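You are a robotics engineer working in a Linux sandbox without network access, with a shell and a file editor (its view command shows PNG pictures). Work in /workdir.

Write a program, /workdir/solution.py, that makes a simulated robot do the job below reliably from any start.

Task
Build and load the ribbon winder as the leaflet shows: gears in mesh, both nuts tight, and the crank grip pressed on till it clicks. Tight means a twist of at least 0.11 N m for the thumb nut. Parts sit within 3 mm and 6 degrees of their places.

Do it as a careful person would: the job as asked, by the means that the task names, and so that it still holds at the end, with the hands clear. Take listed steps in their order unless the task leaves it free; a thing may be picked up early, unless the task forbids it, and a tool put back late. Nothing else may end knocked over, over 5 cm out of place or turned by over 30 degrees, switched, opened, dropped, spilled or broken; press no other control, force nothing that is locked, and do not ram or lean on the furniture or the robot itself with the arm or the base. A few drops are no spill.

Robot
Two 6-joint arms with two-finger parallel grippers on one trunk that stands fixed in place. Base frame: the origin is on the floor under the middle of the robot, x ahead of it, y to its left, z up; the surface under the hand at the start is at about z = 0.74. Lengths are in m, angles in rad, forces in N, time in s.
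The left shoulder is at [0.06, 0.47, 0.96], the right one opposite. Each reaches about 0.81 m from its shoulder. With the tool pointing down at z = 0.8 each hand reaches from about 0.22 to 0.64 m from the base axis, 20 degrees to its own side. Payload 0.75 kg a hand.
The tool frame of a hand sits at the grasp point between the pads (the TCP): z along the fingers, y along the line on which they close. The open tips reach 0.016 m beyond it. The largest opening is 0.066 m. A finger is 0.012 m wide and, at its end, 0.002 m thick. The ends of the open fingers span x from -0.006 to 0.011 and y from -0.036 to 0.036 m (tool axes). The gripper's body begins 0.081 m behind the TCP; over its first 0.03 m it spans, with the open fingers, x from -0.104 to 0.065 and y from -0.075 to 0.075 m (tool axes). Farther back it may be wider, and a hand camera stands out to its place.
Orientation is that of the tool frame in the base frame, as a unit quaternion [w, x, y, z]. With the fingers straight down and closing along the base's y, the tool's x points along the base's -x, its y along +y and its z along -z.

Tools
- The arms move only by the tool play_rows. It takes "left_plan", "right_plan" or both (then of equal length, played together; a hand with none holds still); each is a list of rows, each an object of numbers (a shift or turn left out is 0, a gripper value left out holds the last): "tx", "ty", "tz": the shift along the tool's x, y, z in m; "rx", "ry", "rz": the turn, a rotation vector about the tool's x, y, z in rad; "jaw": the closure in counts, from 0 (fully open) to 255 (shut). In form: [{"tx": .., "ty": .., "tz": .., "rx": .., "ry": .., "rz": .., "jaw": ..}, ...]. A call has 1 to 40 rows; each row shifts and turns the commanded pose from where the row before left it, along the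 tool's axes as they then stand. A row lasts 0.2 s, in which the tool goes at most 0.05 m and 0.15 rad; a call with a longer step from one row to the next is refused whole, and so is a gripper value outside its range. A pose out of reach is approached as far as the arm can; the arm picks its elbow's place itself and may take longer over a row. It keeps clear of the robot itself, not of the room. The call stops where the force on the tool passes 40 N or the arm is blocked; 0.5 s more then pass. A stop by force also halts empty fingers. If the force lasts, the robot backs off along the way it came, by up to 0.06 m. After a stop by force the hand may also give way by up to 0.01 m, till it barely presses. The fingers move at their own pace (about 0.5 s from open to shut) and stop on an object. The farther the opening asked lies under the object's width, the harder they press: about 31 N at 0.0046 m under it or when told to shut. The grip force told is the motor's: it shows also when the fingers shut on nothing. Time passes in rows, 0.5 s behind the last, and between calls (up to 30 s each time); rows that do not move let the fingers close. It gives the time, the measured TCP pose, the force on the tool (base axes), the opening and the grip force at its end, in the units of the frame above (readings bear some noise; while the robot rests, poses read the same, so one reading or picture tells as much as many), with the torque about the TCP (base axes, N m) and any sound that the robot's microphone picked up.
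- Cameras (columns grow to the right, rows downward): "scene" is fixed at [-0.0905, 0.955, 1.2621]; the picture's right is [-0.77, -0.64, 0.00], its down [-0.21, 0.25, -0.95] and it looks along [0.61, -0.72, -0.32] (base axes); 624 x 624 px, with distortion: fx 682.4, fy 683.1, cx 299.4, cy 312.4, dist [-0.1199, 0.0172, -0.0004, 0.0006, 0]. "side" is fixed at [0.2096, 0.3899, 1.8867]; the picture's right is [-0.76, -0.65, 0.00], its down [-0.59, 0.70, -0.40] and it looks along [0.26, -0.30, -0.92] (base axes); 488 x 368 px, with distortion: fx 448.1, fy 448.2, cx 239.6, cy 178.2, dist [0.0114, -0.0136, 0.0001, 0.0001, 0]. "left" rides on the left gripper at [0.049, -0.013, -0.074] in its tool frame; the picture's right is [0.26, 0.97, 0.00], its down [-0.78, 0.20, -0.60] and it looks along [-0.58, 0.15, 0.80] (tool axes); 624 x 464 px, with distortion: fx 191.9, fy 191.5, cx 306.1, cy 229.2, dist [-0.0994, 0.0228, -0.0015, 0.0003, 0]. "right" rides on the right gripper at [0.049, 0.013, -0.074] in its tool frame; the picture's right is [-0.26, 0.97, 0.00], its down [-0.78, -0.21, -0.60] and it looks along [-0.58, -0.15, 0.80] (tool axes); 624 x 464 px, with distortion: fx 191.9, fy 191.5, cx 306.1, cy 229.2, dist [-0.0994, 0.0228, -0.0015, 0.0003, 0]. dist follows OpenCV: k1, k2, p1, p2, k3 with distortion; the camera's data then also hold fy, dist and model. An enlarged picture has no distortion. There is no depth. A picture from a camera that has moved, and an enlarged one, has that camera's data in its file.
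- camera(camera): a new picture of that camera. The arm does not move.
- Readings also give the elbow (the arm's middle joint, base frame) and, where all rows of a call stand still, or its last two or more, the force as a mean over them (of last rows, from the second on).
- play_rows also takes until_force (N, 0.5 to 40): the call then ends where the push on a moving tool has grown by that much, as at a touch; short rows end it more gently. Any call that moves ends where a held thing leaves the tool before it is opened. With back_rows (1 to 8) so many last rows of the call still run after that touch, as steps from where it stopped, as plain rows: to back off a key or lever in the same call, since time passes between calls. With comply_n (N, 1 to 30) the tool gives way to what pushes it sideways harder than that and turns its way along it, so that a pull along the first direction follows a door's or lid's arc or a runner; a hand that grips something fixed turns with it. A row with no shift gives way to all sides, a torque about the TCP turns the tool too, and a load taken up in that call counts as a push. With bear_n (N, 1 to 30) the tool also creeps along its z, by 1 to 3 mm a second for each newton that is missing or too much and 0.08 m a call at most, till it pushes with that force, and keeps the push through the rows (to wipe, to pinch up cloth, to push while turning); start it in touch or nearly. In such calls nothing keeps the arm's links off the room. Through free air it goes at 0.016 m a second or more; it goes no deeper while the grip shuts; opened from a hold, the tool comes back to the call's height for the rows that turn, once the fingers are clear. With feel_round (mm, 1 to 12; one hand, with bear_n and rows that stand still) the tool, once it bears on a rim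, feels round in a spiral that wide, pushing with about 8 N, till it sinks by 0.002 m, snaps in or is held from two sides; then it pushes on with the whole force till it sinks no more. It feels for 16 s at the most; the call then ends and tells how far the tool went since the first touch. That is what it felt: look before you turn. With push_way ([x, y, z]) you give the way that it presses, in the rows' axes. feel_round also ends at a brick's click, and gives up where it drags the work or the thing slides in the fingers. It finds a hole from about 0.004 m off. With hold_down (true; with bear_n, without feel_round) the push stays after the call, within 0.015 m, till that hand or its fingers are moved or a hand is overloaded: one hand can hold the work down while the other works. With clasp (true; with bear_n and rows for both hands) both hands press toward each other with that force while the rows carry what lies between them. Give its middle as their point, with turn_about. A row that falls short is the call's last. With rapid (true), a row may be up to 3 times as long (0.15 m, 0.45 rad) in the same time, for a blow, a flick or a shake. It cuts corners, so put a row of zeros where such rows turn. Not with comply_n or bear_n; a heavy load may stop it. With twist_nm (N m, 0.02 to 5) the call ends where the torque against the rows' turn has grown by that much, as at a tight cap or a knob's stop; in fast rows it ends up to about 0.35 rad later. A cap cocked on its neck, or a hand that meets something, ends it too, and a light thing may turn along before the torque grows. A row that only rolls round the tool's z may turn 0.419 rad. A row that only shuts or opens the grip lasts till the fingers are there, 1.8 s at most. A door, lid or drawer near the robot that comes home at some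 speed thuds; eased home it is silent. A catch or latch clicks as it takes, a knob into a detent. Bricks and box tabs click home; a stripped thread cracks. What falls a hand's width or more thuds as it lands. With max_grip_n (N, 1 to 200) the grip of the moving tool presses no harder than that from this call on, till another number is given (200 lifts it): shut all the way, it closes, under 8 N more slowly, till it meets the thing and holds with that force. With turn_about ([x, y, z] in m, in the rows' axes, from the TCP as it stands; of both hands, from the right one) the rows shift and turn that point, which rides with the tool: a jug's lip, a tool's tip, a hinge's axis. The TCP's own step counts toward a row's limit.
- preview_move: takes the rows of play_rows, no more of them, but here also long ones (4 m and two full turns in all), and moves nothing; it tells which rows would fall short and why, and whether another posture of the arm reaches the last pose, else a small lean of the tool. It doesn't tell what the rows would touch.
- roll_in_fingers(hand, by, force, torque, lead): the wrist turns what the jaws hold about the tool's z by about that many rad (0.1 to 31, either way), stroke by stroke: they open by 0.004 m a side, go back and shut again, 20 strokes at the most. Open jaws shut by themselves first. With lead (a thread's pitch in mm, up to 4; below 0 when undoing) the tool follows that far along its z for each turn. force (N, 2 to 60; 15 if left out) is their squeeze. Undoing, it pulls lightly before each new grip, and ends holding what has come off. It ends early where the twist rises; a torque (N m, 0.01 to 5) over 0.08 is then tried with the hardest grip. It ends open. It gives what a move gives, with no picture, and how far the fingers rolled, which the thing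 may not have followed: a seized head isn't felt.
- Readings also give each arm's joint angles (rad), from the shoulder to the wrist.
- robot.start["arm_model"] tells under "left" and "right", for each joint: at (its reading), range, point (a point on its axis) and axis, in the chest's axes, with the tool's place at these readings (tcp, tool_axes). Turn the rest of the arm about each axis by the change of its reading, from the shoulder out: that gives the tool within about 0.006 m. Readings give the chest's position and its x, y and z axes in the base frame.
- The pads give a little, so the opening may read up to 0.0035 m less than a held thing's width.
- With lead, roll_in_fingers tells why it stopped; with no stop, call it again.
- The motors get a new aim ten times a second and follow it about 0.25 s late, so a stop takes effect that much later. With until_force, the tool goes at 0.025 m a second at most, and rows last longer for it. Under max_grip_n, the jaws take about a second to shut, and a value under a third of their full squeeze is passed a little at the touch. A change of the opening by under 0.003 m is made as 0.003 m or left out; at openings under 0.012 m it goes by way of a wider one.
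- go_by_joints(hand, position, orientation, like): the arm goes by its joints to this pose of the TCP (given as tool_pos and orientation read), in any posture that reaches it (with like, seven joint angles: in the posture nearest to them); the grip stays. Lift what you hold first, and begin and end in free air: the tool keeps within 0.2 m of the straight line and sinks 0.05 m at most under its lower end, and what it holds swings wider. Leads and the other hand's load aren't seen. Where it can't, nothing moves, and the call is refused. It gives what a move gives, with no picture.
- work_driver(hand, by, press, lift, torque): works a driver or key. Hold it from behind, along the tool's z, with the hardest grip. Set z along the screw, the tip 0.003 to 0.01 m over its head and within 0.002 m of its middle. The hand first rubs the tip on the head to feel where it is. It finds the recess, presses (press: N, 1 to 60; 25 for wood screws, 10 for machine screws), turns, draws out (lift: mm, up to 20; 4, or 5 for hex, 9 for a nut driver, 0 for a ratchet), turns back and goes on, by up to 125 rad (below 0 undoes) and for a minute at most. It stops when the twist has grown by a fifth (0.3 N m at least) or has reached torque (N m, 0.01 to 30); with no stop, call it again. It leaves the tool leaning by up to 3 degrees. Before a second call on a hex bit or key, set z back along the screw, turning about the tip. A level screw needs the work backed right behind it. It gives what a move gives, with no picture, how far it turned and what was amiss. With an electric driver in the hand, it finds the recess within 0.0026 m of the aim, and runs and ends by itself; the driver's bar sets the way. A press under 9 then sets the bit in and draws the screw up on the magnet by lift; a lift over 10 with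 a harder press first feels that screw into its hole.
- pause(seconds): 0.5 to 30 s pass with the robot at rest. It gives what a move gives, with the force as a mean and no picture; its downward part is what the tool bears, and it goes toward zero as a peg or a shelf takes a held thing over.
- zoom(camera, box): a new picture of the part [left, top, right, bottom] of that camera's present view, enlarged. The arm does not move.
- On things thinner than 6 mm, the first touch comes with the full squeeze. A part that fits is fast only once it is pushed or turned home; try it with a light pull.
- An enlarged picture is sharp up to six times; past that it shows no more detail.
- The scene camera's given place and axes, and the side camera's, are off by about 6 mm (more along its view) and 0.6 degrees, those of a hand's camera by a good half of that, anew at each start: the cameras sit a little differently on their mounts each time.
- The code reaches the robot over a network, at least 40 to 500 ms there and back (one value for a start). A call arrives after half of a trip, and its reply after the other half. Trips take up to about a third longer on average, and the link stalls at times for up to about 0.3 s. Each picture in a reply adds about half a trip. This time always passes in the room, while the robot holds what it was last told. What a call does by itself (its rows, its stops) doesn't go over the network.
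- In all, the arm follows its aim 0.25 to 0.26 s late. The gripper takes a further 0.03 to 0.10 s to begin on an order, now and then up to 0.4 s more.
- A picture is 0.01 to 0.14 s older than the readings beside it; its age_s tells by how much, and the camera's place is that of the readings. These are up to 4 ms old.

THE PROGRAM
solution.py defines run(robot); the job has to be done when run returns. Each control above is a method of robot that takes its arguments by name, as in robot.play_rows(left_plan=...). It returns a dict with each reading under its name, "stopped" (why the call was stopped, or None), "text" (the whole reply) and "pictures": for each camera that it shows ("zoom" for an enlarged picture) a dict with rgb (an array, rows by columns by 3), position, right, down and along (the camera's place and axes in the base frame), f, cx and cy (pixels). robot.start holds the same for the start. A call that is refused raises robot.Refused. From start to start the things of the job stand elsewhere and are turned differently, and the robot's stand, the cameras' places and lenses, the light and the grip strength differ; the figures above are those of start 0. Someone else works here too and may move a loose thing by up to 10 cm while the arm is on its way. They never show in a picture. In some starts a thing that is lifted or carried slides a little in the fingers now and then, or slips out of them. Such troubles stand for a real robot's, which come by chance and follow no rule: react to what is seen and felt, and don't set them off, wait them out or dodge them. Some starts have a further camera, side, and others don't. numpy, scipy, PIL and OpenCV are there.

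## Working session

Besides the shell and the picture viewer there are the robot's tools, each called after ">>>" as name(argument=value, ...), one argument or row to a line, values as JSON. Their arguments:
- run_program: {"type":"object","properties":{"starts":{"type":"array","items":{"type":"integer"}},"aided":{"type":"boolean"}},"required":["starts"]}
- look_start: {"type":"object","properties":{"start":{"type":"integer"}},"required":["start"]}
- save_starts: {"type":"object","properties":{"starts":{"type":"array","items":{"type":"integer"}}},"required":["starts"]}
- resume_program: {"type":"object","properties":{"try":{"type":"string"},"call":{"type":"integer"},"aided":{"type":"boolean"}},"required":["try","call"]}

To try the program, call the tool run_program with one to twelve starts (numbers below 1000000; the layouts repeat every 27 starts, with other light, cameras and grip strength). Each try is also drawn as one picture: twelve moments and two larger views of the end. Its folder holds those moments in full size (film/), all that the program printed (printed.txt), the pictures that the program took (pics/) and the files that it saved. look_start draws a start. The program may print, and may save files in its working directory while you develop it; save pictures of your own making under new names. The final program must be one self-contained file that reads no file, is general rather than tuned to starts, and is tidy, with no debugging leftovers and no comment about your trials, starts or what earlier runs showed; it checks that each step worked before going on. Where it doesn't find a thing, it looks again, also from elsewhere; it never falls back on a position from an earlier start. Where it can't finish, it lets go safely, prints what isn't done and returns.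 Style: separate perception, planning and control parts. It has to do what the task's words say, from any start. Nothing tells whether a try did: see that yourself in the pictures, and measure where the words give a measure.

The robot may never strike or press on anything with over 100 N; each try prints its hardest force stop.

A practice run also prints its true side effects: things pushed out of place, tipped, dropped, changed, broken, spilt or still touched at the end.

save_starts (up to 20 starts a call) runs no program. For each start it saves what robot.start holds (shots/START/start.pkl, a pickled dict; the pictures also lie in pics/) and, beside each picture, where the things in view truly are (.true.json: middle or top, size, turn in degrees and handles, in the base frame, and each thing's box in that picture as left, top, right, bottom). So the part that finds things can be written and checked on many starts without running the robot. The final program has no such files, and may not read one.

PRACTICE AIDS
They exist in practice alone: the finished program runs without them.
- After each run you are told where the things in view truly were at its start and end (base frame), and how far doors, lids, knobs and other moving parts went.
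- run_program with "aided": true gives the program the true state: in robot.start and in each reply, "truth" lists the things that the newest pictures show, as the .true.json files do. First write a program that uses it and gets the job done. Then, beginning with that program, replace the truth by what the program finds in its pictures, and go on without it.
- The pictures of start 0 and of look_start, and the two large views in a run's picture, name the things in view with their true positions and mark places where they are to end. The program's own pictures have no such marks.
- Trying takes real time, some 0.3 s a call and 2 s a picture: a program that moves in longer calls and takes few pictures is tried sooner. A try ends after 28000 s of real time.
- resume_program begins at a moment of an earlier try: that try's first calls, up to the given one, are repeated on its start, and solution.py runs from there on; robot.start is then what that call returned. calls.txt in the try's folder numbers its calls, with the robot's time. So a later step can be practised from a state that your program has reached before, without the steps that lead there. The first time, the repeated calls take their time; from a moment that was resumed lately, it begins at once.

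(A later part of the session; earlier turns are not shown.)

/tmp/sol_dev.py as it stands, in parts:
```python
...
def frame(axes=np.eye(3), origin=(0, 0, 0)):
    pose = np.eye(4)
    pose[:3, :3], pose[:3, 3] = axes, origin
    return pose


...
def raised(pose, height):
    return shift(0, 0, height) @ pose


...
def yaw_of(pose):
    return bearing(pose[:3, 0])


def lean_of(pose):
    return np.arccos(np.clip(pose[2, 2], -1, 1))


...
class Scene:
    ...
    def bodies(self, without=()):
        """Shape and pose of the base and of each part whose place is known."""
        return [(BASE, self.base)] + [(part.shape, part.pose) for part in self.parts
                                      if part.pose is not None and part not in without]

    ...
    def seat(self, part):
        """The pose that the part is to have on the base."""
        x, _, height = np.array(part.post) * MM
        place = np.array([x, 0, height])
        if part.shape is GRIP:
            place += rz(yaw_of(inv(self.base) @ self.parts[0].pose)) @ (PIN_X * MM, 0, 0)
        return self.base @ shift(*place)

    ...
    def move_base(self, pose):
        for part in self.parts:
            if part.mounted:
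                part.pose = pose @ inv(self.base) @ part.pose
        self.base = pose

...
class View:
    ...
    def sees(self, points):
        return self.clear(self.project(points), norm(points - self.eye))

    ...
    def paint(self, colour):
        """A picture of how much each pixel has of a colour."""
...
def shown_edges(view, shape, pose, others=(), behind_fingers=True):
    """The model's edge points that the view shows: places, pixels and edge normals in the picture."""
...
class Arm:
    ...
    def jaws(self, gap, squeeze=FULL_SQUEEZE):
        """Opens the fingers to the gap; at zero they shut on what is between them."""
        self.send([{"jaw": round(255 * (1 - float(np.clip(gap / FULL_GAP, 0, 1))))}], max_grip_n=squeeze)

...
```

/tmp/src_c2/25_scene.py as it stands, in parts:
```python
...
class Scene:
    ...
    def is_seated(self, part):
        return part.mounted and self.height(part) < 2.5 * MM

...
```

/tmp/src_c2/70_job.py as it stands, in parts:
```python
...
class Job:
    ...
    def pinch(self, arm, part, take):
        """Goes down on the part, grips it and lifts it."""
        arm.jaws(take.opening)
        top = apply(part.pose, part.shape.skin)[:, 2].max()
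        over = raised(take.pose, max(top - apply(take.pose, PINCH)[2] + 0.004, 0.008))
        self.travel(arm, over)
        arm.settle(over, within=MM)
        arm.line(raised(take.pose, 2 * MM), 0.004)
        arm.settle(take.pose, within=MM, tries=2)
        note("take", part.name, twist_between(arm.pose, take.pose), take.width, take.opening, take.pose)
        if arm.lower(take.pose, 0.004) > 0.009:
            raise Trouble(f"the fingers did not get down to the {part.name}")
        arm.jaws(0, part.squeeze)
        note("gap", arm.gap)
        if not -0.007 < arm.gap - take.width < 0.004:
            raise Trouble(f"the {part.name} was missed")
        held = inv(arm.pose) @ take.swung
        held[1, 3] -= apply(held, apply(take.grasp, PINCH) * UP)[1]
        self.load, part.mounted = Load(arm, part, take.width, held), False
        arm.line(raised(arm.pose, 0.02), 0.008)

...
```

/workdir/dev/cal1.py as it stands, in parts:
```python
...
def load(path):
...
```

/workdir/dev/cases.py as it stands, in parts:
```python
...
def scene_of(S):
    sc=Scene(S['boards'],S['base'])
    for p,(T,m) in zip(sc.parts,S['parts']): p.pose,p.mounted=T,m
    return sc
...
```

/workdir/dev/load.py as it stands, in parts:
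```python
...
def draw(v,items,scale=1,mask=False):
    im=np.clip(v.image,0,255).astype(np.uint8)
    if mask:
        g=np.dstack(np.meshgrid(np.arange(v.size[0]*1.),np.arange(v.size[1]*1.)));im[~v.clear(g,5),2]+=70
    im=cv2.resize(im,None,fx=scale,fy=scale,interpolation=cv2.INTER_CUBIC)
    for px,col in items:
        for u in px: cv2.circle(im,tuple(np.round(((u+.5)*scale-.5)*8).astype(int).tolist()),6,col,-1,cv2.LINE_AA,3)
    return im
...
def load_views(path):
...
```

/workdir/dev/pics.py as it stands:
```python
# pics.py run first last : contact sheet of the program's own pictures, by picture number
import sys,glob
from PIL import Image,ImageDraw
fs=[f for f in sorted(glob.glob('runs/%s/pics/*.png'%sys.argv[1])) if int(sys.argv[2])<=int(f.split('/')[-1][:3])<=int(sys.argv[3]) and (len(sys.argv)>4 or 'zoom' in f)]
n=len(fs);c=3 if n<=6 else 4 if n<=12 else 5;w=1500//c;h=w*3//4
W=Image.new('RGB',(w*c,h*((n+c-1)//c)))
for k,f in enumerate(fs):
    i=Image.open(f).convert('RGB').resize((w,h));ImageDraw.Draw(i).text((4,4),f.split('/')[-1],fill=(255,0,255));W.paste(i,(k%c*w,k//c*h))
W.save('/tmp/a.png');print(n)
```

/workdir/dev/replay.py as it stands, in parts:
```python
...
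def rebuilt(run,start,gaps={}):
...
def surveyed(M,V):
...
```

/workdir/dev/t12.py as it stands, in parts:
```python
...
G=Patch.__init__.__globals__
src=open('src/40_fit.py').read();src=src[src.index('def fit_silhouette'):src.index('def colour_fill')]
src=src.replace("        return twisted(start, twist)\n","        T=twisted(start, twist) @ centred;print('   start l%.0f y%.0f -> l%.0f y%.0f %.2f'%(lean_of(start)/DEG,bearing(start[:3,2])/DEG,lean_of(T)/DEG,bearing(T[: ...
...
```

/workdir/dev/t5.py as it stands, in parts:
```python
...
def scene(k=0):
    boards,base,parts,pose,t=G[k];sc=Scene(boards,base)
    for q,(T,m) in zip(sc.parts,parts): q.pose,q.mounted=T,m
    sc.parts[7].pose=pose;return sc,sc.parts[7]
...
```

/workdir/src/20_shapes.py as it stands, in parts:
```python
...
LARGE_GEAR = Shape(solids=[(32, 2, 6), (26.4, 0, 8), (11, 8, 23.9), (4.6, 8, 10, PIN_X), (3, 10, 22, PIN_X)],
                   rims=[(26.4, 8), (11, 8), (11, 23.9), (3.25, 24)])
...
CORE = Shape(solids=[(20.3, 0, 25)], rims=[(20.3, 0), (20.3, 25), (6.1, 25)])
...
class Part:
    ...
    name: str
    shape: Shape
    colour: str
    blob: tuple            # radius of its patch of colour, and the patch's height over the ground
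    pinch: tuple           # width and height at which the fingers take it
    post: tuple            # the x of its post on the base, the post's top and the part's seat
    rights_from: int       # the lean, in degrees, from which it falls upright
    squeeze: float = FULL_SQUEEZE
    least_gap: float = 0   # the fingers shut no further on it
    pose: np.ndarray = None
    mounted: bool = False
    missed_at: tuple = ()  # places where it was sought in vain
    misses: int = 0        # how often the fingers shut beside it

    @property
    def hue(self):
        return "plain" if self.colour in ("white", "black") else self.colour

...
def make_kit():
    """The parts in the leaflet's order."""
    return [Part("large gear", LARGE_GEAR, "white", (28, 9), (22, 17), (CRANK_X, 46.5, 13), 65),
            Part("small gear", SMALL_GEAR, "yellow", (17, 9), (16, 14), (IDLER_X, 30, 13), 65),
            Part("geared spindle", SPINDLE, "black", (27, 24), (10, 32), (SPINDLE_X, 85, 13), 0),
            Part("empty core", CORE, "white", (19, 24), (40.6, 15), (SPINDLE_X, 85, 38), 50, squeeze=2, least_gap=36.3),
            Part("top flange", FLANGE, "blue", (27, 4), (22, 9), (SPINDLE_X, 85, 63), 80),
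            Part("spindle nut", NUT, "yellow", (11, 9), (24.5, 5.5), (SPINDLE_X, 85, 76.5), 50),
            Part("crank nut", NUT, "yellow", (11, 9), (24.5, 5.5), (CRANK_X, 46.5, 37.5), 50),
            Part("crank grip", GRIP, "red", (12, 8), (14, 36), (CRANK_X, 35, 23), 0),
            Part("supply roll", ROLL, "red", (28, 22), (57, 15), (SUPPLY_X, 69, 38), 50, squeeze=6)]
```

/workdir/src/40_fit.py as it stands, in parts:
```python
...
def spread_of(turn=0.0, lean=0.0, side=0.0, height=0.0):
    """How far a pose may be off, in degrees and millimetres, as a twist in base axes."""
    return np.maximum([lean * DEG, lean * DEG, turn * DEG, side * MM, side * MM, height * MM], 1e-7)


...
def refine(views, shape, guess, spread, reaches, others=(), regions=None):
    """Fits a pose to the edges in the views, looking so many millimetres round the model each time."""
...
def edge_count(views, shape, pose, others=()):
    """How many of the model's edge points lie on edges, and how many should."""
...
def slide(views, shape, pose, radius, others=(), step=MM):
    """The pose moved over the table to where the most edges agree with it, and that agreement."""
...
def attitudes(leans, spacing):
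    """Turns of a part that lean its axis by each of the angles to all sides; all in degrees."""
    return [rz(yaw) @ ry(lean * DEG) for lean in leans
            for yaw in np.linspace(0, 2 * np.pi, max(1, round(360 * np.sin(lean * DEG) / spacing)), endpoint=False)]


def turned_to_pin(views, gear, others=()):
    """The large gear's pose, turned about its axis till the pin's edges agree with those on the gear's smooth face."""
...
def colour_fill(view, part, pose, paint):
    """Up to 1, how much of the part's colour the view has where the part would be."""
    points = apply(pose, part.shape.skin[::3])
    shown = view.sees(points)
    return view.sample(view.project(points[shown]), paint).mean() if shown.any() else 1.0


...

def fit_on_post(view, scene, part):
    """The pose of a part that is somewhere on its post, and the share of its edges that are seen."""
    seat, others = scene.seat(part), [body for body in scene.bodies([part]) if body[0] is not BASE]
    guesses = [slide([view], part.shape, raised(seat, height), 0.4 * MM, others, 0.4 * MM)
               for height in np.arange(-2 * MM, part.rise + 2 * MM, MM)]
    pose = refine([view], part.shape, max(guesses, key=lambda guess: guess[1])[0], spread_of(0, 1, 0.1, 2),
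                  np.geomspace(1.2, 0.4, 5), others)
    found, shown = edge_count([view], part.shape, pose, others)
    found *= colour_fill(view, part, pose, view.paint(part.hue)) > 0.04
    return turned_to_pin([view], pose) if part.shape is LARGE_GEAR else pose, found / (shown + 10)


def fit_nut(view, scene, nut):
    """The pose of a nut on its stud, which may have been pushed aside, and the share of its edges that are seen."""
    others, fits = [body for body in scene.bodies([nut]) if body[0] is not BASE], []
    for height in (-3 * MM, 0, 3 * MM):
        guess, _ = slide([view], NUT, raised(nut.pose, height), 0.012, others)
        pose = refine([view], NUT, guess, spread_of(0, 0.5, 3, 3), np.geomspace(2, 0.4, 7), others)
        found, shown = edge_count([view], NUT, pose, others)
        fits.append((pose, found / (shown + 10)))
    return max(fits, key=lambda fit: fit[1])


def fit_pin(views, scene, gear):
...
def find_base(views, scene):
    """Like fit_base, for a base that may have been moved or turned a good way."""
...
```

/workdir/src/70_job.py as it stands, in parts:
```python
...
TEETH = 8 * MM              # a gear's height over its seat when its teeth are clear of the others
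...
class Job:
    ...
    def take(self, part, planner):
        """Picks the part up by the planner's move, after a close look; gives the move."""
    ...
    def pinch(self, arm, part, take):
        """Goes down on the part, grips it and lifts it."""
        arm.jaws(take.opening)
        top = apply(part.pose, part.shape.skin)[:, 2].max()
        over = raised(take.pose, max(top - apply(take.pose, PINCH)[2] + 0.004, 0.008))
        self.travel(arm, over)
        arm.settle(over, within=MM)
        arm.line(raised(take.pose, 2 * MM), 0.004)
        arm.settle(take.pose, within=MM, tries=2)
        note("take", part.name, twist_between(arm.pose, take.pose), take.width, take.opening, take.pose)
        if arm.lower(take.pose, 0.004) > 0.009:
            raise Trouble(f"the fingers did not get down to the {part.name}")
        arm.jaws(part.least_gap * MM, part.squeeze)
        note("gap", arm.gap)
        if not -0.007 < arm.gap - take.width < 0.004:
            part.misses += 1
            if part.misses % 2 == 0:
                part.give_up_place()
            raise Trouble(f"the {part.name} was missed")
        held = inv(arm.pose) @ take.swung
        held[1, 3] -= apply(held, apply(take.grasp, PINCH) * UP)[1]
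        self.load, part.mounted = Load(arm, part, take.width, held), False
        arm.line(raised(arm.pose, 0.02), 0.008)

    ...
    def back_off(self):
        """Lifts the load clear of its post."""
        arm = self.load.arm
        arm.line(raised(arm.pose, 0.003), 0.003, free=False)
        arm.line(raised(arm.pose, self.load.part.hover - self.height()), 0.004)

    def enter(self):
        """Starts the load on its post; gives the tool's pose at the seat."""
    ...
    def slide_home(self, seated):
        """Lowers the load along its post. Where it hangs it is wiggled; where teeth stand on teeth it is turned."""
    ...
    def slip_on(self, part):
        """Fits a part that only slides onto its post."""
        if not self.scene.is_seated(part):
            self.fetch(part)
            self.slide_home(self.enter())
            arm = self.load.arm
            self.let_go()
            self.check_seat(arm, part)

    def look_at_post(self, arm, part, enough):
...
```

```bash
cd /workdir && python dev/pics.py 056_start220 230 272 all; ls -la /tmp/a.png; grep -n -B12 -A14 "trouble the small gear" runs/062_start230/notes.txt runs/062_start234/notes.txt | cut -d/ -f2- | cut -c1-170
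```

```text
9
-rw-r--r-- 1 agent agent 1361062 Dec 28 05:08 /tmp/a.png
062_start230/notes.txt-34-140 held small gear 0.66 <335.6 -42.1 841.7 y48 l0.3>
062_start230/notes.txt-35-141 base 0.74 <319.3 -62.7 739.4 y60 l0.1> (-0.0 -0.0 -0.1|-0.3 0.3 1.7)
062_start230/notes.txt-36-143 held small gear 0.67 <332.7 -42.0 778.1 y48 l0.2>
062_start230/notes.txt-37-143 base 0.81 <319.3 -63.1 738.2 y60 l0.1> (-0.2 0.1 0.1|-0.0 -0.4 -1.2)
062_start230/notes.txt-38-145 offer [0.1 -0.1 2.8]
062_start230/notes.txt-39-147 entry -0.2563 [-1.4 -1.9 1.5]
062_start230/notes.txt-40-148 felt -7.278 [0.4 0.5 2.2]
062_start230/notes.txt-41-149 slide [0.3 0.3 5.3] [-3.7 -5.7 5.1]
062_start230/notes.txt-42-150 slide [0.4 0.4 5.2] [-5.5 -8.3 7.3]
062_start230/notes.txt-43-152 slide [2.8 -0.0 1.2] [-0.8 0.0 4.9]
062_start230/notes.txt-44-155 base 0.79 <319.3 -63.2 738.0 y60 l0.2> (-0.0 -0.2 0.1|0.0 -0.1 -0.2)
062_start230/notes.txt-45-155 check small gear 0.64 <331.4 -42.4 756.8 y60 l1.9> <-0.3 -0.2 5.8 y0 l1.9>
062_start230/notes.txt:46:155 trouble the small gear does not sit in its place
062_start230/notes.txt-47-159 base 0.71 <319.1 -62.9 739.1 y60 l0.1>
062_start230/notes.txt-48-181 examine small gear 0.77 <331.7 -41.8 756.3 y-0 l4.3>
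062_start230/notes.txt-49-188 take small gear (0.1 -0.1 0.0|0.4 0.8 -0.1) 0.016 0.032 <332.1 -40.4 785.0 y-120 l175.7>
062_start230/notes.txt-50-190 gap 0.0144
062_start230/notes.txt-51-193 held small gear 0.65 <331.3 -42.8 839.7 y0 l0.8>
062_start230/notes.txt-52-194 base 0.74 <319.1 -63.1 739.4 y60 l0.1> (-0.1 0.1 -0.1|0.0 -0.2 0.4)
062_start230/notes.txt-53-196 held small gear 0.7 <331.5 -41.6 776.7 y-0 l0.2>
062_start230/notes.txt-54-196 base 0.79 <319.3 -63.2 738.1 y60 l0.1> (0.0 -0.1 0.2|0.2 -0.1 -1.4)
062_start230/notes.txt-55-199 offer [-0.4 0.0 2.6]
062_start230/notes.txt-56-201 entry -0.8322 [-2.6 -3.7 0.4]
062_start230/notes.txt-57-202 felt -12.94 [-1.8 -1.3 -0.5]
062_start230/notes.txt-58-203 slide [0.9 -0.2 3.3] [1.2 3.0 4.0]
062_start230/notes.txt-59-205 slide [0.9 -0.0 -0.7] [-3.1 -3.3 0.4]
062_start230/notes.txt-60-208 base 0.72 <319.2 -63.2 738.0 y60 l0.2> (-0.1 0.1 -0.2|-0.1 -0.0 -0.0)
--
062_start234/notes.txt-25-98 held small gear 0.66 <326.0 -26.5 835.1 y70 l1.6>
062_start234/notes.txt-26-99 base 0.71 <322.9 -1.7 741.4 y-74 l0.5> (-0.2 -0.3 0.0|0.1 -0.3 0.4)
062_start234/notes.txt-27-101 held small gear 0.62 <332.0 -26.4 779.4 y58 l1.8>
062_start234/notes.txt-28-101 base 0.69 <322.9 -1.2 740.3 y-74 l0.4> (0.2 -0.4 -0.1|0.0 0.5 -1.1)
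062_start234/notes.txt-29-106 offer [0.5 0.0 2.7]
062_start234/notes.txt-30-108 entry -3.165 [1.0 4.5 -1.7]
062_start234/notes.txt-31-109 felt -7.543 [-5.3 -6.6 3.7]
062_start234/notes.txt-32-110 slide [0.4 0.5 6.2] [-8.0 -10.2 13.3]
062_start234/notes.txt-33-111 slide [0.2 0.2 5.3] [-5.4 -8.0 14.4]
062_start234/notes.txt-34-113 slide [-1.9 1.5 -0.2] [-4.6 -4.4 12.9]
062_start234/notes.txt-35-116 base 0.7 <322.8 -0.8 740.3 y-74 l0.2> (0.1 0.2 0.2|-0.1 0.3 -0.1)
062_start234/notes.txt-36-116 check small gear 0.6 <329.7 -23.9 758.6 y-74 l2.0> <-0.3 0.1 5.3 y0 l1.7>
062_start234/notes.txt:37:116 trouble the small gear does not sit in its place
062_start234/notes.txt-38-120 base 0.7 <322.1 -0.6 741.0 y-74 l0.3>
062_start234/notes.txt-39-127 take small gear (-0.1 0.1 -0.1|-0.4 0.1 -0.0) 0.016 0.032 <329.4 -24.5 789.7 y118 l170.3>
062_start234/notes.txt-40-129 gap 0.0145
062_start234/notes.txt-41-132 held small gear 0.56 <328.6 -24.3 837.3 y-73 l3.0>
062_start234/notes.txt-42-133 base 0.77 <322.2 -1.1 740.7 y-74 l0.2> (0.4 -0.3 -0.2|0.1 -0.5 -0.3)
062_start234/notes.txt-43-135 held small gear 0.65 <330.5 -26.9 778.5 y-74 l2.0>
062_start234/notes.txt-44-135 base 0.78 <323.9 -2.7 741.5 y-74 l0.3> (0.1 -0.1 0.1|1.7 -1.7 0.8)
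062_start234/notes.txt-45-138 offer [-0.4 0.5 3.1]
062_start234/notes.txt-46-140 entry -1.243 [2.4 -3.2 1.3]
062_start234/notes.txt-47-141 felt -12.77 [-3.4 5.5 0.2]
062_start234/notes.txt-48-142 slide [-1.6 -1.5 3.8] [-3.3 6.1 10.2]
062_start234/notes.txt-49-144 slide [0.4 -0.6 0.2] [-4.2 5.2 8.9]
062_start234/notes.txt-50-147 base 0.74 <322.4 -1.9 740.5 y-74 l0.2> (-0.0 0.2 -0.0|-1.6 0.8 -1.0)
062_start234/notes.txt-51-147 check small gear 0.49 <329.5 -25.5 758.0 y-74 l1.3> <0.1 0.3 4.6 y-0 l1.4>
062_start234/notes.txt:52:147 trouble the small gear does not sit in its place
062_start234/notes.txt-53-152 base 0.69 <322.2 -1.1 741.3 y-74 l0.3>
062_start234/notes.txt-54-162 take small gear (-0.2 0.1 -0.0|0.3 -0.3 -1.5) 0.016 0.032 <329.7 -24.7 787.7 y118 l169.5>
062_start234/notes.txt-55-164 gap 0.0145
062_start234/notes.txt-56-167 held small gear 0.63 <329.4 -23.6 841.9 y-74 l1.4>
062_start234/notes.txt-57-168 base 0.77 <322.5 -1.6 741.4 y-74 l0.2> (0.3 -0.2 -0.0|0.3 -0.5 0.0)
062_start234/notes.txt-58-170 held small gear 0.58 <328.7 -23.6 779.8 y-86 l0.9>
062_start234/notes.txt-59-170 base 0.75 <322.6 -1.9 739.9 y-74 l0.2> (0.1 -0.0 0.0|0.1 -0.3 -1.4)
062_start234/notes.txt-60-172 offer [0.4 -0.0 1.8]
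062_start234/notes.txt-61-174 entry 0.91 [1.5 -3.4 5.0]
062_start234/notes.txt-62-175 felt -16.31 [-1.3 2.5 2.2]
062_start234/notes.txt-63-178 base 0.76 <322.7 -1.9 740.2 y-74 l0.3> (0.1 0.0 -0.1|0.1 0.1 0.3)
062_start234/notes.txt-64-178 check small gear 0.6 <329.2 -24.9 753.9 y-74 l0.9> <-0.5 -0.2 0.8 y-0 l0.9>
062_start234/notes.txt-65-178 done small gear 478.5
062_start234/notes.txt-66-178 state small_gear
```

View /tmp/a.png

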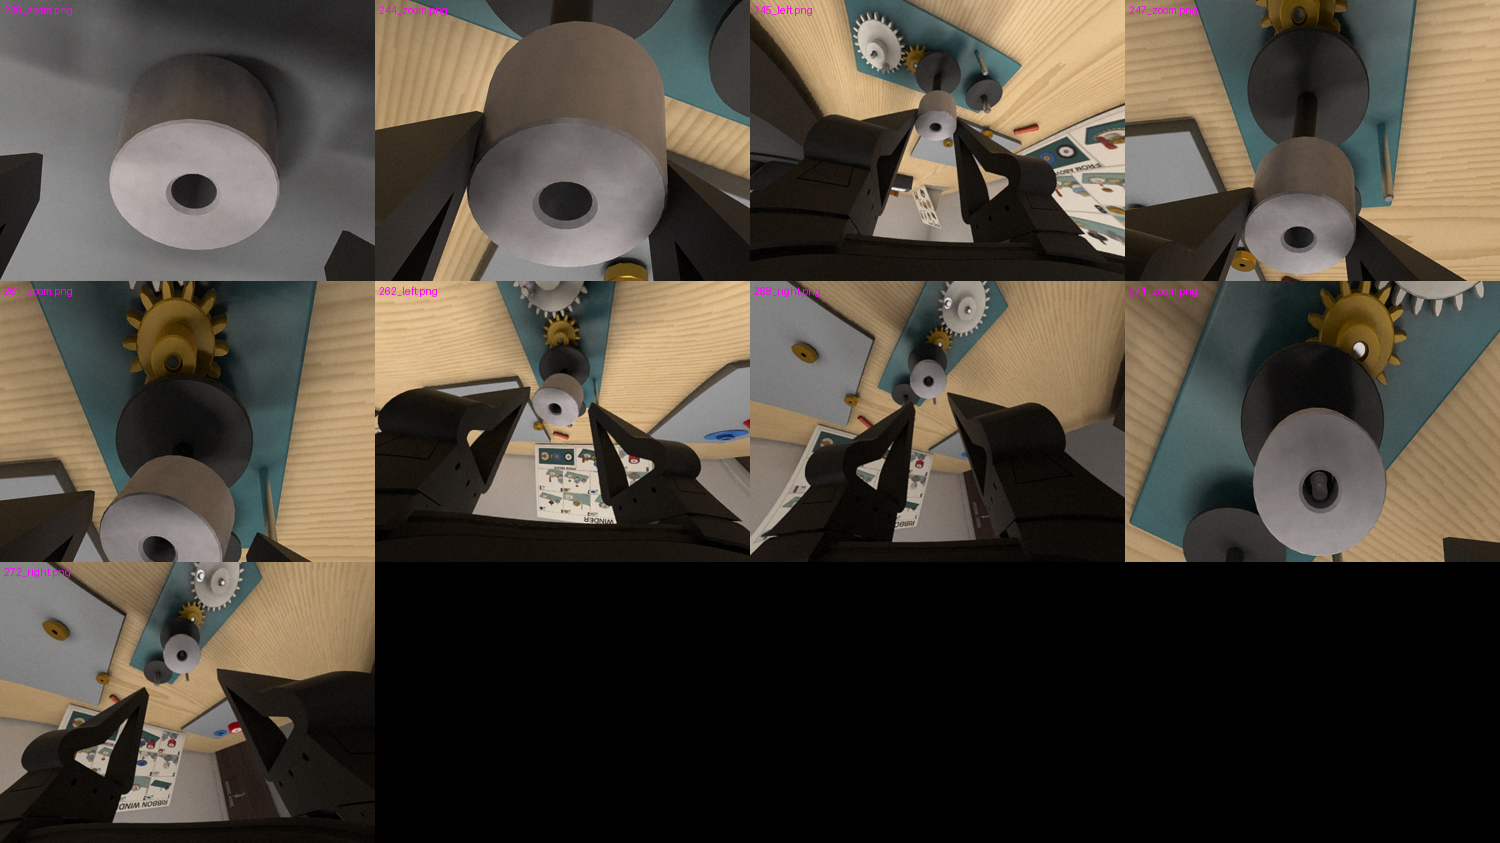

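```bash
cd /workdir && python - <<'E'
def sub(p,a,b):
    s=open(p).read();assert s.count(a)==1,(p,a,s.count(a));open(p,'w').write(s.replace(a,b))
sub('src/20_shapes.py',"""    least_gap: float = 0   # the fingers shut no further on it
""","""    give: float = 7        # how much less than its width the fingers' gap may read
""")
sub('src/20_shapes.py',"squeeze=2, least_gap=36.3)","squeeze=2, give=14)")
sub('src/70_job.py',"arm.jaws(part.least_gap * MM, part.squeeze)","arm.jaws(0, part.squeeze)")
sub('src/70_job.py',"if not -0.007 < arm.gap - take.width < 0.004:","if not -part.give * MM < arm.gap - take.width < 0.004:")
sub('src/70_job.py',"""            self.slide_home(self.enter())
""","""            self.slide_home(self.enter())
            if self.height() > 2 * TEETH:
                self.back_off()
                self.slide_home(self.enter())
""")
sub('src/40_fit.py',"""    guesses = [slide([view], part.shape, raised(seat, height), 0.4 * MM, others, 0.4 * MM)
               for height in np.arange(-2 * MM, part.rise + 2 * MM, MM)]
    pose = refine([view], part.shape, max(guesses, key=lambda guess: guess[1])[0], spread_of(0, 1, 0.1, 2),
                  np.geomspace(1.2, 0.4, 5), others)
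    found, shown = edge_count([view], part.shape, pose, others)
    found *= colour_fill(view, part, pose, view.paint(part.hue)) > 0.04
    return turned_to_pin([view], pose) if part.shape is LARGE_GEAR else pose, found / (shown + 10)
""","""
    def fitted(lowest, play, step, spread, reach):
        guesses = [slide([view], part.shape, raised(seat, height), play * MM, others, step * MM)
                   for height in np.arange(lowest, part.rise + 2 * MM, MM)]
        pose = refine([view], part.shape, max(guesses, key=lambda guess: guess[1])[0], spread,
                      np.geomspace(reach, 0.4, 6), others)
        found, shown = edge_count([view], part.shape, pose, others)
        return pose, found / (shown + 10) * (colour_fill(view, part, pose, view.paint(part.hue)) > 0.04)

    pose, share = fitted(-2 * MM, 0.4, 0.4, spread_of(0, 1, 0.1, 2), 1.2)
    if share < 0.38:
        perched, better = fitted(part.rise - 0.012, 4, 1, spread_of(0, 6, 2, 2), 2.5)
        if better > 0.42:
            pose, share = perched, better
    return turned_to_pin([view], pose) if part.shape is LARGE_GEAR else pose, share
""")
E
cat > dev/t23.py <<'E'
from replay import *
M,V=rebuilt('056_start220','057_start220',{261:.0566,262:.0566});sc=surveyed(M,V)
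print(sc.base[:3,3],yaw_of(sc.base)/DEG)
pose,sh=find_base([V[68]],sc);sc.move_base(pose)
for p in sc.parts[:3]: p.pose=sc.seat(p);p.mounted=True
core=sc.parts[3];core.pose=None;ims=[]
for n,h,w in ((261,'left',262),(271,'right',268),(291,'right',268),(311,'right',268)):
    v=V[n][h];pose,sh=find_base([V[w]],sc);sc.move_base(pose);print(sh,pose[:3,3],yaw_of(pose)/DEG)
    t=time.time();pose,sh=fit_on_post(v,sc,core);rel=inv(sc.seat(core))@pose;print(n,sh,rel[:3,3]/MM,lean_of(rel)/DEG,time.time()-t)
    ims.append(draw(v,[(shown_edges(v,CORE,pose)[1],(255,0,255))],.7))
cv2.imwrite('/tmp/a.png',np.hstack(ims)[...,::-1])
E
python dev/t23.py
```

```text
True
True
[0.52 0.07 0.74] 170.75569847804135
0.49854459361236425 [ 0.39 -0.03  0.74] -177.92261181120315
261 0.17247062704094734 [ 0.53  0.38 31.21] 0.1712019992536392 0.2577497959136963
0.5089365769504468 [ 0.39 -0.03  0.74] -178.02549240592708
271 0.2074475839083929 [ 0.12  0.48 27.6 ] 0.9458346130331403 0.27226758003234863
0.5086908400841776 [ 0.39 -0.03  0.74] -178.02542240800136Traceback (most recent call last):
  File "/workdir/dev/t23.py", line 9, in <module>
    t=time.time();pose,sh=fit_on_post(v,sc,core);rel=inv(sc.seat(core))@pose;print(n,sh,rel[:3,3]/MM,lean_of(rel)/DEG,time.time()-t)
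                          ~~~~~~~~~~~^^^^^^^^^^^
  File "/tmp/sol_dev.py", line 1230, in fit_on_post
    pose, share = fitted(-2 * MM, 0.4, 0.4, spread_of(0, 1, 0.1, 2), 1.2)
                  ~~~~~~^^^^^^^^^^^^^^^^^^^^^^^^^^^^^^^^^^^^^^^^^^^^^^^^^
  File "/tmp/sol_dev.py", line 1223, in fitted
    guesses = [slide([view], part.shape, raised(seat, height), play * MM, others, step * MM)
               ~~~~~^^^^^^^^^^^^^^^^^^^^^^^^^^^^^^^^^^^^^^^^^^^^^^^^^^^^^^^^^^^^^^^^^^^^^^^^
  File "/tmp/sol_dev.py", line 953, in slide
    points, _, normals = shown_edges(view, shape, pose, others)
                         ~~~~~~~~~~~^^^^^^^^^^^^^^^^^^^^^^^^^^^
  File "/tmp/sol_dev.py", line 734, in shown_edges
    points, tangents = shape.edges(apply(inv(pose), view.eye))
                                                    ^^^^^^^^
AttributeError: 'NoneType' object has no attribute 'eye'
```

View /tmp/a.png

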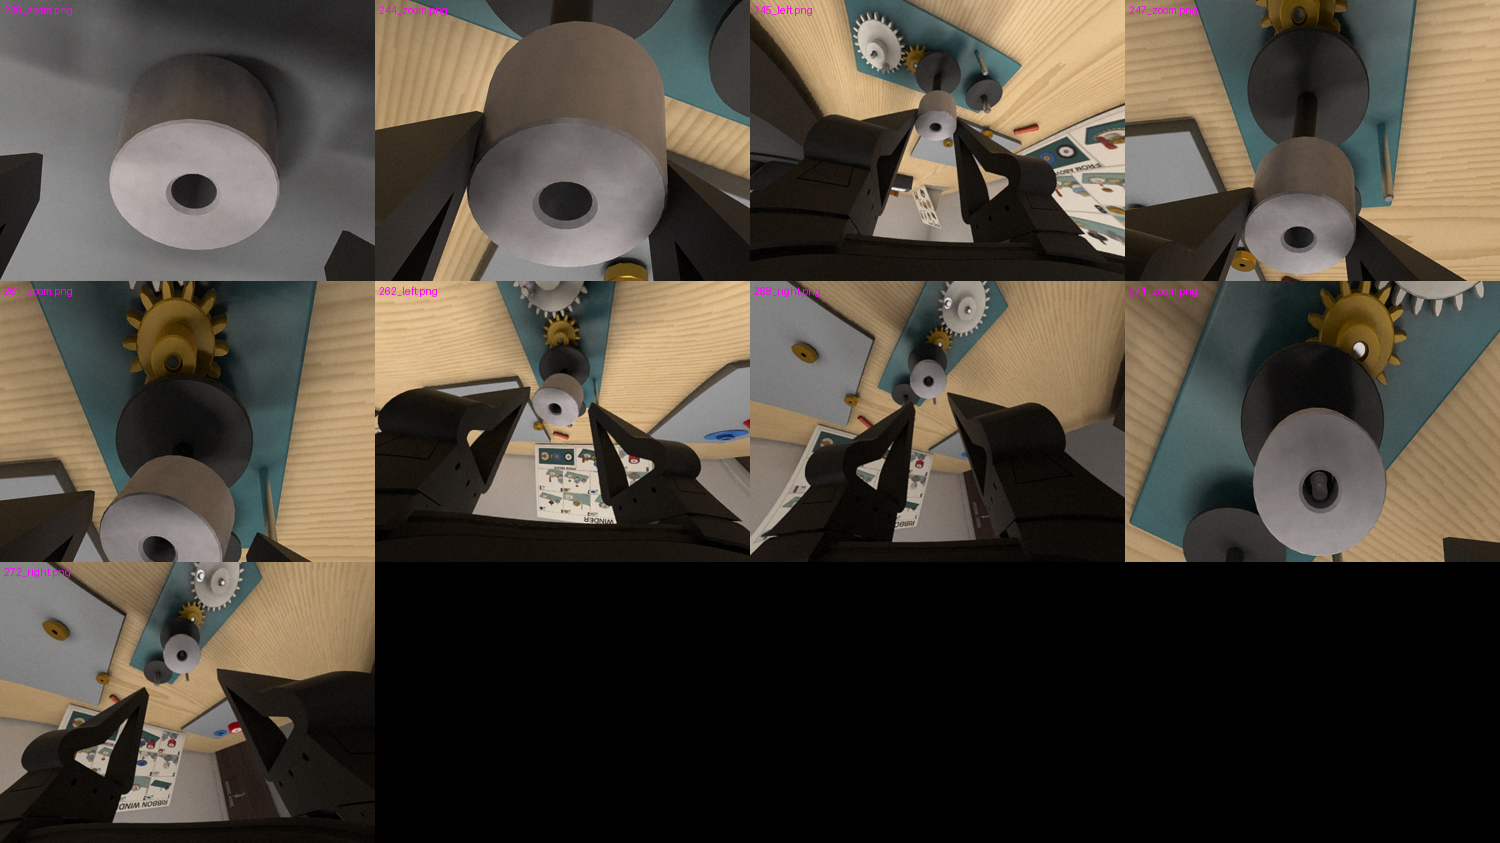

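```bash
cd /workdir && sed -i "s/,(291,'right',268),(311,'right',268))/)/; s/\],.7))/],1.1))/" dev/t23.py && cat >> dev/t23.py <<'E'
others=[b for b in sc.bodies([core]) if b[0] is not BASE];seat=sc.seat(core)
for h in range(20,48,3):
    g,m=slide([v],CORE,raised(seat,h*MM),4*MM,others,MM);p=refine([v],CORE,g,spread_of(0,8,2,2),np.geomspace(2.5,.4,6),others);f,s=edge_count([v],CORE,p,others)
    print(h,round(m,1),(inv(seat)@p)[:3,3]/MM,round(lean_of(p)/DEG,1),round(f/(s+10),2))
E
python dev/t23.py
```

```text
True
True
[0.52 0.07 0.74] 170.75569847804135
0.49854459361236425 [ 0.39 -0.03  0.74] -177.92261181120315
261 0.17247062704094734 [ 0.53  0.38 31.21] 0.1712019992536392 0.26521778106689453
0.5089365769504468 [ 0.39 -0.03  0.74] -178.02549240592708
271 0.2074475839083929 [ 0.12  0.48 27.6 ] 0.9458346130331403 0.2794215679168701
20 20.1 [ 2.43  2.56 19.51] 2.1 0.2
23 22.4 [ 3.61  2.5  22.5 ] 1.2 0.23
26 29.2 [ 3.9   2.42 28.31] 3.1 0.28
29 30.9 [ 2.41  1.49 31.81] 7.2 0.44
32 40.8 [ 2.97  1.84 32.11] 6.0 0.41
35 21.2 [ 3.58  2.81 33.01] 2.9 0.35
38 15.9 [ 3.66  2.53 38.47] 3.3 0.27
41 19.1 [ 3.32  2.37 42.76] 1.2 0.25
44 20.1 [ 4.    3.25 45.31] 2.7 0.26
47 23.8 [ 4.3   3.39 46.64] 1.5 0.26
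```

View /tmp/a.png

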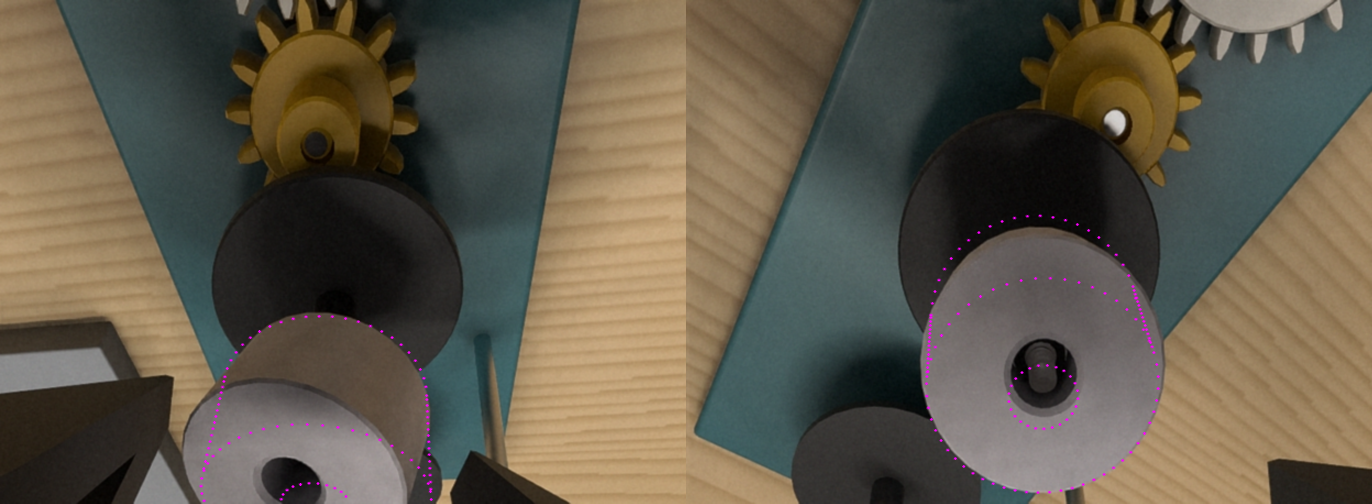

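```bash
cd /workdir && python - <<'E'
s=open('src/40_fit.py').read()
a=s.index('def fit_on_post');b=s.index('def fit_nut')
s=s[:a]+'''def fit_on_post(view, scene, part):
    """The pose of a part that is somewhere on its post, straight or cocked, and the share of its edges that are seen."""
    seat, others = scene.seat(part), [body for body in scene.bodies([part]) if body[0] is not BASE]

    def fitted(guess, spread, reach):
        pose = refine([view], part.shape, guess, spread, np.geomspace(reach, 0.4, 6), others)
        found, shown = edge_count([view], part.shape, pose, others)
        return pose, found / (shown + 10) * (colour_fill(view, part, pose, view.paint(part.hue)) > 0.04)

    def likeliest(poses, play, step):
        slid = sorted((slide([view], part.shape, pose, play, others, step) for pose in poses), key=lambda fit: -fit[1])
        return [pose for pose, _ in slid]

    straight = [raised(seat, height) for height in np.arange(-2 * MM, part.rise + 2 * MM, MM)]
    pose, share = fitted(likeliest(straight, 0.4 * MM, 0.4 * MM)[0], spread_of(0, 1, 0.1, 2), 1.2)
    if share < 0.38:
        cocked = [pose @ frame(turn) for pose in straight[-20::2] for turn in attitudes((0, 10, 20), 12)]
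        fits = [fitted(guess, spread_of(0, 6, 2, 2), 2.5) for guess in likeliest(cocked, 3 * MM, MM)[:5]]
        pose, share = max((fit for fit in fits if fit[1] > 0.45), key=lambda fit: fit[1], default=(pose, share))
    return turned_to_pin([view], pose) if part.shape is LARGE_GEAR else pose, share


'''+s[b:]
open('src/40_fit.py','w').write(s)
E
head -12 dev/t23.py > /tmp/x && grep -v "^others\|^for h" /tmp/x > dev/t23.py; python dev/t23.py; awk 'length>120' src/*.py
```

```text
True
True
[0.52 0.07 0.74] 170.75569847804135
0.49854459361236425 [ 0.39 -0.03  0.74] -177.92261181120315
261 0.6942291133624504 [-0.26 -0.4  33.25] 17.567200744252343 0.8366007804870605
0.5089365769504468 [ 0.39 -0.03  0.74] -178.02549240592708
271 0.6032441033851019 [-0.77 -0.57 32.26] 18.609868362741835 0.8830828666687012
    """The pose of a part that is somewhere on its post, straight or cocked, and the share of its edges that are seen."""
            note("stroke", arm.joints[5], arm.twist, arm.force, apply(inv(self.scene.seat(part)) @ arm.pose, TIP * UP), arm.gap)
```

View /tmp/a.png

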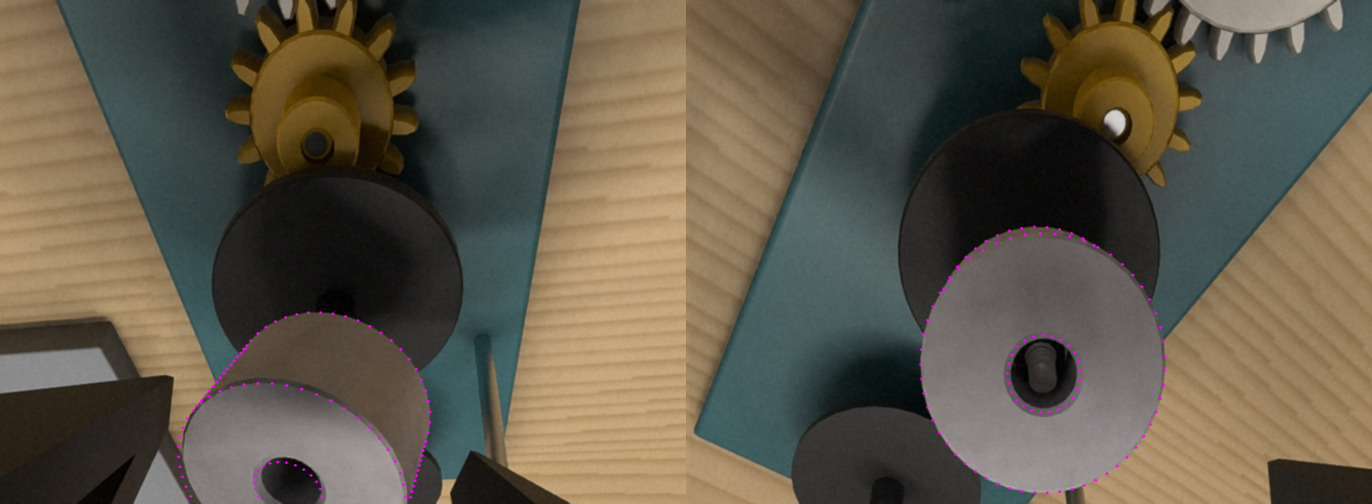

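```bash
cd /workdir && python - <<'E'
def sub(p,a,b):
    s=open(p).read();assert s.count(a)==1,(p,a,s.count(a));open(p,'w').write(s.replace(a,b))
sub('src/40_fit.py','"""The pose of a part that is somewhere on its post, straight or cocked, and the share of its edges that are seen."""','"""The pose of a part somewhere on its post, straight or cocked, and the share of its edges that are seen."""')
sub('src/25_scene.py',"self.height(part) < 2.5 * MM","self.height(part) < 2.5 * MM and lean_of(part.pose) < 8 * DEG")
E
cat > dev/t24.py <<'E'
from cases import *
out={}
for r in sorted(glob.glob('runs/062_*')+glob.glob('runs/057_*'))[int(sys.argv[1])::2]:
    M,V,poses,L=load_views(r);calls=np.cumsum([l[0] not in('note','start') for l in L])
    for f in glob.glob(r+'/state_*.pkl'):
        S=pickle.load(open(f,'rb'));sc=scene_of(S);k=sum(p.mounted for p in sc.parts)
        if k in(0,8,9): continue
        v=[v for v in V if calls[v.i]<=S['n'] and v.kind=='zoom'][-1]
        pose,sh=fit_on_post(v,sc,sc.parts[k-1]);out.setdefault(('present',k-1),[]).append((round(float(sh),2),round(sc.height(sc.parts[k-1])*0+(inv(sc.seat(sc.parts[k-1]))@pose)[2,3]*1e3)))
        for j in {k,6 if k<6 else k,8}:
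            p=sc.parts[j];p.pose=None
            if v.sees(sc.seat(p)[None,:3,3])[0]: out.setdefault(('absent',j),[]).append(round(float(fit_on_post(v,sc,p)[1]),2))
for k,x in sorted(out.items()): print(k,len(x),sorted(x)[:4] if k[0]=='present' else sorted(x)[-4:])
E
(python dev/t24.py 0 > /tmp/r0.txt 2>&1 & sleep 3; python dev/t24.py 1 > /tmp/r1.txt 2>&1; wait); cat /tmp/r0.txt /tmp/r1.txt; grep -B22 -A3 "trouble the crank grip" runs/062_start236/notes.txt | cut -c1-150;  grep -B4 -A12 "trouble" runs/062_start228/notes.txt | tail -20 | cut -c1-150
```

```text
('absent', 1) 8 [0.14, 0.15, 0.17, 0.18]
('absent', 2) 8 [0.14, 0.19, 0.26, 0.46]
('absent', 3) 8 [0.2, 0.25, 0.25, 0.26]
('absent', 4) 7 [0.0, 0.0, 0.0, 0.0]
('absent', 5) 7 [0.0, 0.0, 0.0, 0.0]
('absent', 6) 20 [0.0, 0.0, 0.0, 0.18]
('absent', 7) 6 [0.0, 0.0, 0.0, 0.0]
('absent', 8) 14 [0.0, 0.0, 0.0, 0.0]
('present', 0) 8 [(0.51, -1), (0.51, 0), (0.52, 0), (0.53, 0)]
('present', 1) 8 [(0.45, 0), (0.6, -1), (0.71, -1), (0.71, 1)]
('present', 2) 8 [(0.49, 0), (0.51, 1), (0.57, 0), (0.57, 1)]
('present', 3) 7 [(0.56, -1), (0.63, -1), (0.64, 0), (0.68, 0)]
('present', 4) 7 [(0.52, 1), (0.53, 0), (0.56, 0), (0.59, 0)]
('present', 5) 7 [(0.66, -2), (0.67, -1), (0.69, -2), (0.69, 0)]
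('present', 6) 7 [(0.69, -1), (0.69, -1), (0.69, 0), (0.72, -1)]
('absent', 1) 5 [0.11, 0.12, 0.12, 0.5]
('absent', 2) 8 [0.2, 0.24, 0.46, 0.47]
('absent', 3) 8 [0.22, 0.23, 0.28, 0.33]
('absent', 4) 8 [0.0, 0.0, 0.0, 0.0]
('absent', 5) 8 [0.0, 0.0, 0.0, 0.0]
('absent', 6) 19 [0.0, 0.0, 0.0, 0.0]
('absent', 7) 8 [0.0, 0.0, 0.0, 0.0]
('absent', 8) 12 [0.0, 0.0, 0.0, 0.0]
('present', 0) 8 [(0.5, 0), (0.51, 0), (0.52, -1), (0.52, 0)]
('present', 1) 8 [(0.61, 1), (0.65, 0), (0.67, -1), (0.71, 0)]
('present', 2) 8 [(0.55, 0), (0.56, 1), (0.6, 0), (0.61, 0)]
('present', 3) 8 [(0.45, 0), (0.63, -1), (0.69, 0), (0.71, 0)]
('present', 4) 8 [(0.46, -1), (0.49, 0), (0.52, -1), (0.52, 0)]
('present', 5) 8 [(0.64, -2), (0.65, -2), (0.66, -2), (0.67, -2)]
('present', 6) 8 [(0.63, -1), (0.66, -1), (0.68, -2), (0.71, -1)]
582 take crank grip (-0.2 0.3 0.5|-2.3 -0.9 -3.3) 0.014 0.03 <723.6 -328.7 758.0 y-135 l141.3>
586 gap 0.0132
589 held crank grip 0.77 <477.6 -253.5 781.7 y167 l5.5>
602 examine crank grip 0.82 <480.5 -259.9 752.8 y0 l0.1>
609 take crank grip (-0.1 0.1 -0.2|0.4 0.7 -1.0) 0.014 0.03 <483.7 -258.4 802.5 y-156 l179.9>
611 gap 0.0132
614 held crank grip 0.8 <370.6 -94.8 839.8 y24 l1.8>
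615 base 0.72 <396.4 -42.0 742.0 y-107 l0.1> (0.0 0.2 -0.2|-0.6 0.2 1.5)
617 held crank grip 0.72 <370.2 -95.8 792.0 y25 l0.6>
617 base 0.66 <396.8 -42.1 740.4 y-107 l0.0> (-0.0 -0.0 0.1|0.4 -0.1 -1.6)
626 offer [0.5 1.2 3.7]
628 entry -7.255 [-0.9 2.4 0.1]
630 press 4 (-0.2 0.2 -0.0|-2.1 -0.5 -1.4) [-3.8 -2.6 15.0] 
631 press 0 (-0.2 0.2 -0.0|-2.1 -0.5 -1.4) [-1.2 3.7 6.0] 
632 press 7 (-0.3 0.0 0.2|-2.1 -0.5 -0.2) [-2.8 0.4 20.8] 
633 press 0 (-0.3 0.1 -0.1|-2.1 -0.4 -0.1) [0.9 2.8 9.6] 
634 press 9 (-0.4 0.1 0.2|-2.1 -0.5 -0.2) [1.0 3.8 23.8] 
635 press 0 (-0.3 0.1 0.1|-2.1 -0.4 -0.0) [0.8 3.8 8.6] 
636 press 11 (-0.2 -0.1 -0.0|-2.0 -0.5 -0.2) [2.1 3.0 25.7] 
637 press 0 (-0.0 -0.0 0.1|-2.1 -0.5 0.0) [0.3 2.1 9.9] 
638 press 13 (-0.4 -0.2 0.2|-2.1 -0.4 -0.2) [-2.2 1.5 27.1] 
639 press 0 (-0.2 0.1 -0.0|-2.1 -0.4 0.1) [-3.9 -0.7 7.1] 
639 trouble the crank grip does not click
641 held crank grip 0.41 <362.4 -99.0 762.1 y23 l23.1>
643 held crank grip 0.32 <482.1 -260.9 763.7 y-24 l0.5>
651 base 0.65 <396.5 -42.3 740.7 y-107 l0.5>
255 base 0.5 <373.0 -95.7 738.2 y38 l0.4> (0.1 -0.0 0.1|0.3 -0.5 -0.6)
259 offer [-0.1 0.2 1.1]
--
583 held supply roll 0.75 <304.4 -15.3 754.5 y-36 l1.2>
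595 examine supply roll 0.79 <300.7 -18.2 736.5 y0 l0.1>
602 take supply roll (-0.0 -0.0 -0.0|-0.2 0.9 0.1) 0.057 0.073 <302.5 -15.1 766.0 y-120 l179.9>
604 gap 0.0558
605 trouble the right arm stopped: stopped in row 7 (right hand): the held thing left the tool; the commanded pose is now the measured one
607 held supply roll 0.46 <305.8 -15.9 749.5 y0 l2.9>
609 held supply roll 0.07 <437.1 -185.0 757.3 y-24 l0.9>
613 base 0.65 <371.8 -99.5 738.7 y36 l0.3>
616 base 0.57 <372.2 -99.0 738.9 y36 l0.5> (0.6 -0.4 0.0|0.4 0.5 0.2)
616 check supply roll 0 <309.5 -144.5 775.9 y36 l0.7> <-0.1 0.6 -0.3 y0 l0.2>
633 examine supply roll 0.79 <299.8 -19.5 736.7 y0 l0.1>
640 take supply roll (0.2 0.1 -0.0|-0.0 -0.0 -1.3) 0.057 0.073 <301.6 -16.4 766.2 y-120 l179.9>
642 gap 0.0558
645 held supply roll 0.78 <310.4 -143.9 838.4 y-12 l0.8>
646 base 0.85 <371.7 -99.2 738.4 y36 l0.1> (-0.2 0.3 -0.1|-0.5 -0.2 -0.5)
648 held supply roll 0.79 <308.1 -146.8 815.4 y-12 l0.2>
648 base 0.7 <371.9 -99.3 738.3 y36 l0.4> (-0.2 -0.2 0.0|0.1 -0.1 -0.1)
```

```bash
cd /workdir && sed -i 's/    if share < 0.38:$/    if share < 0.38 and part.shape in (CORE, FLANGE, ROLL):/' src/40_fit.py && grep -n "share < 0.38" src/*.py; sh dev/build.sh full
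```

```text
src/40_fit.py:325:    if share < 0.38 and part.shape in (CORE, FLANGE, ROLL):
```

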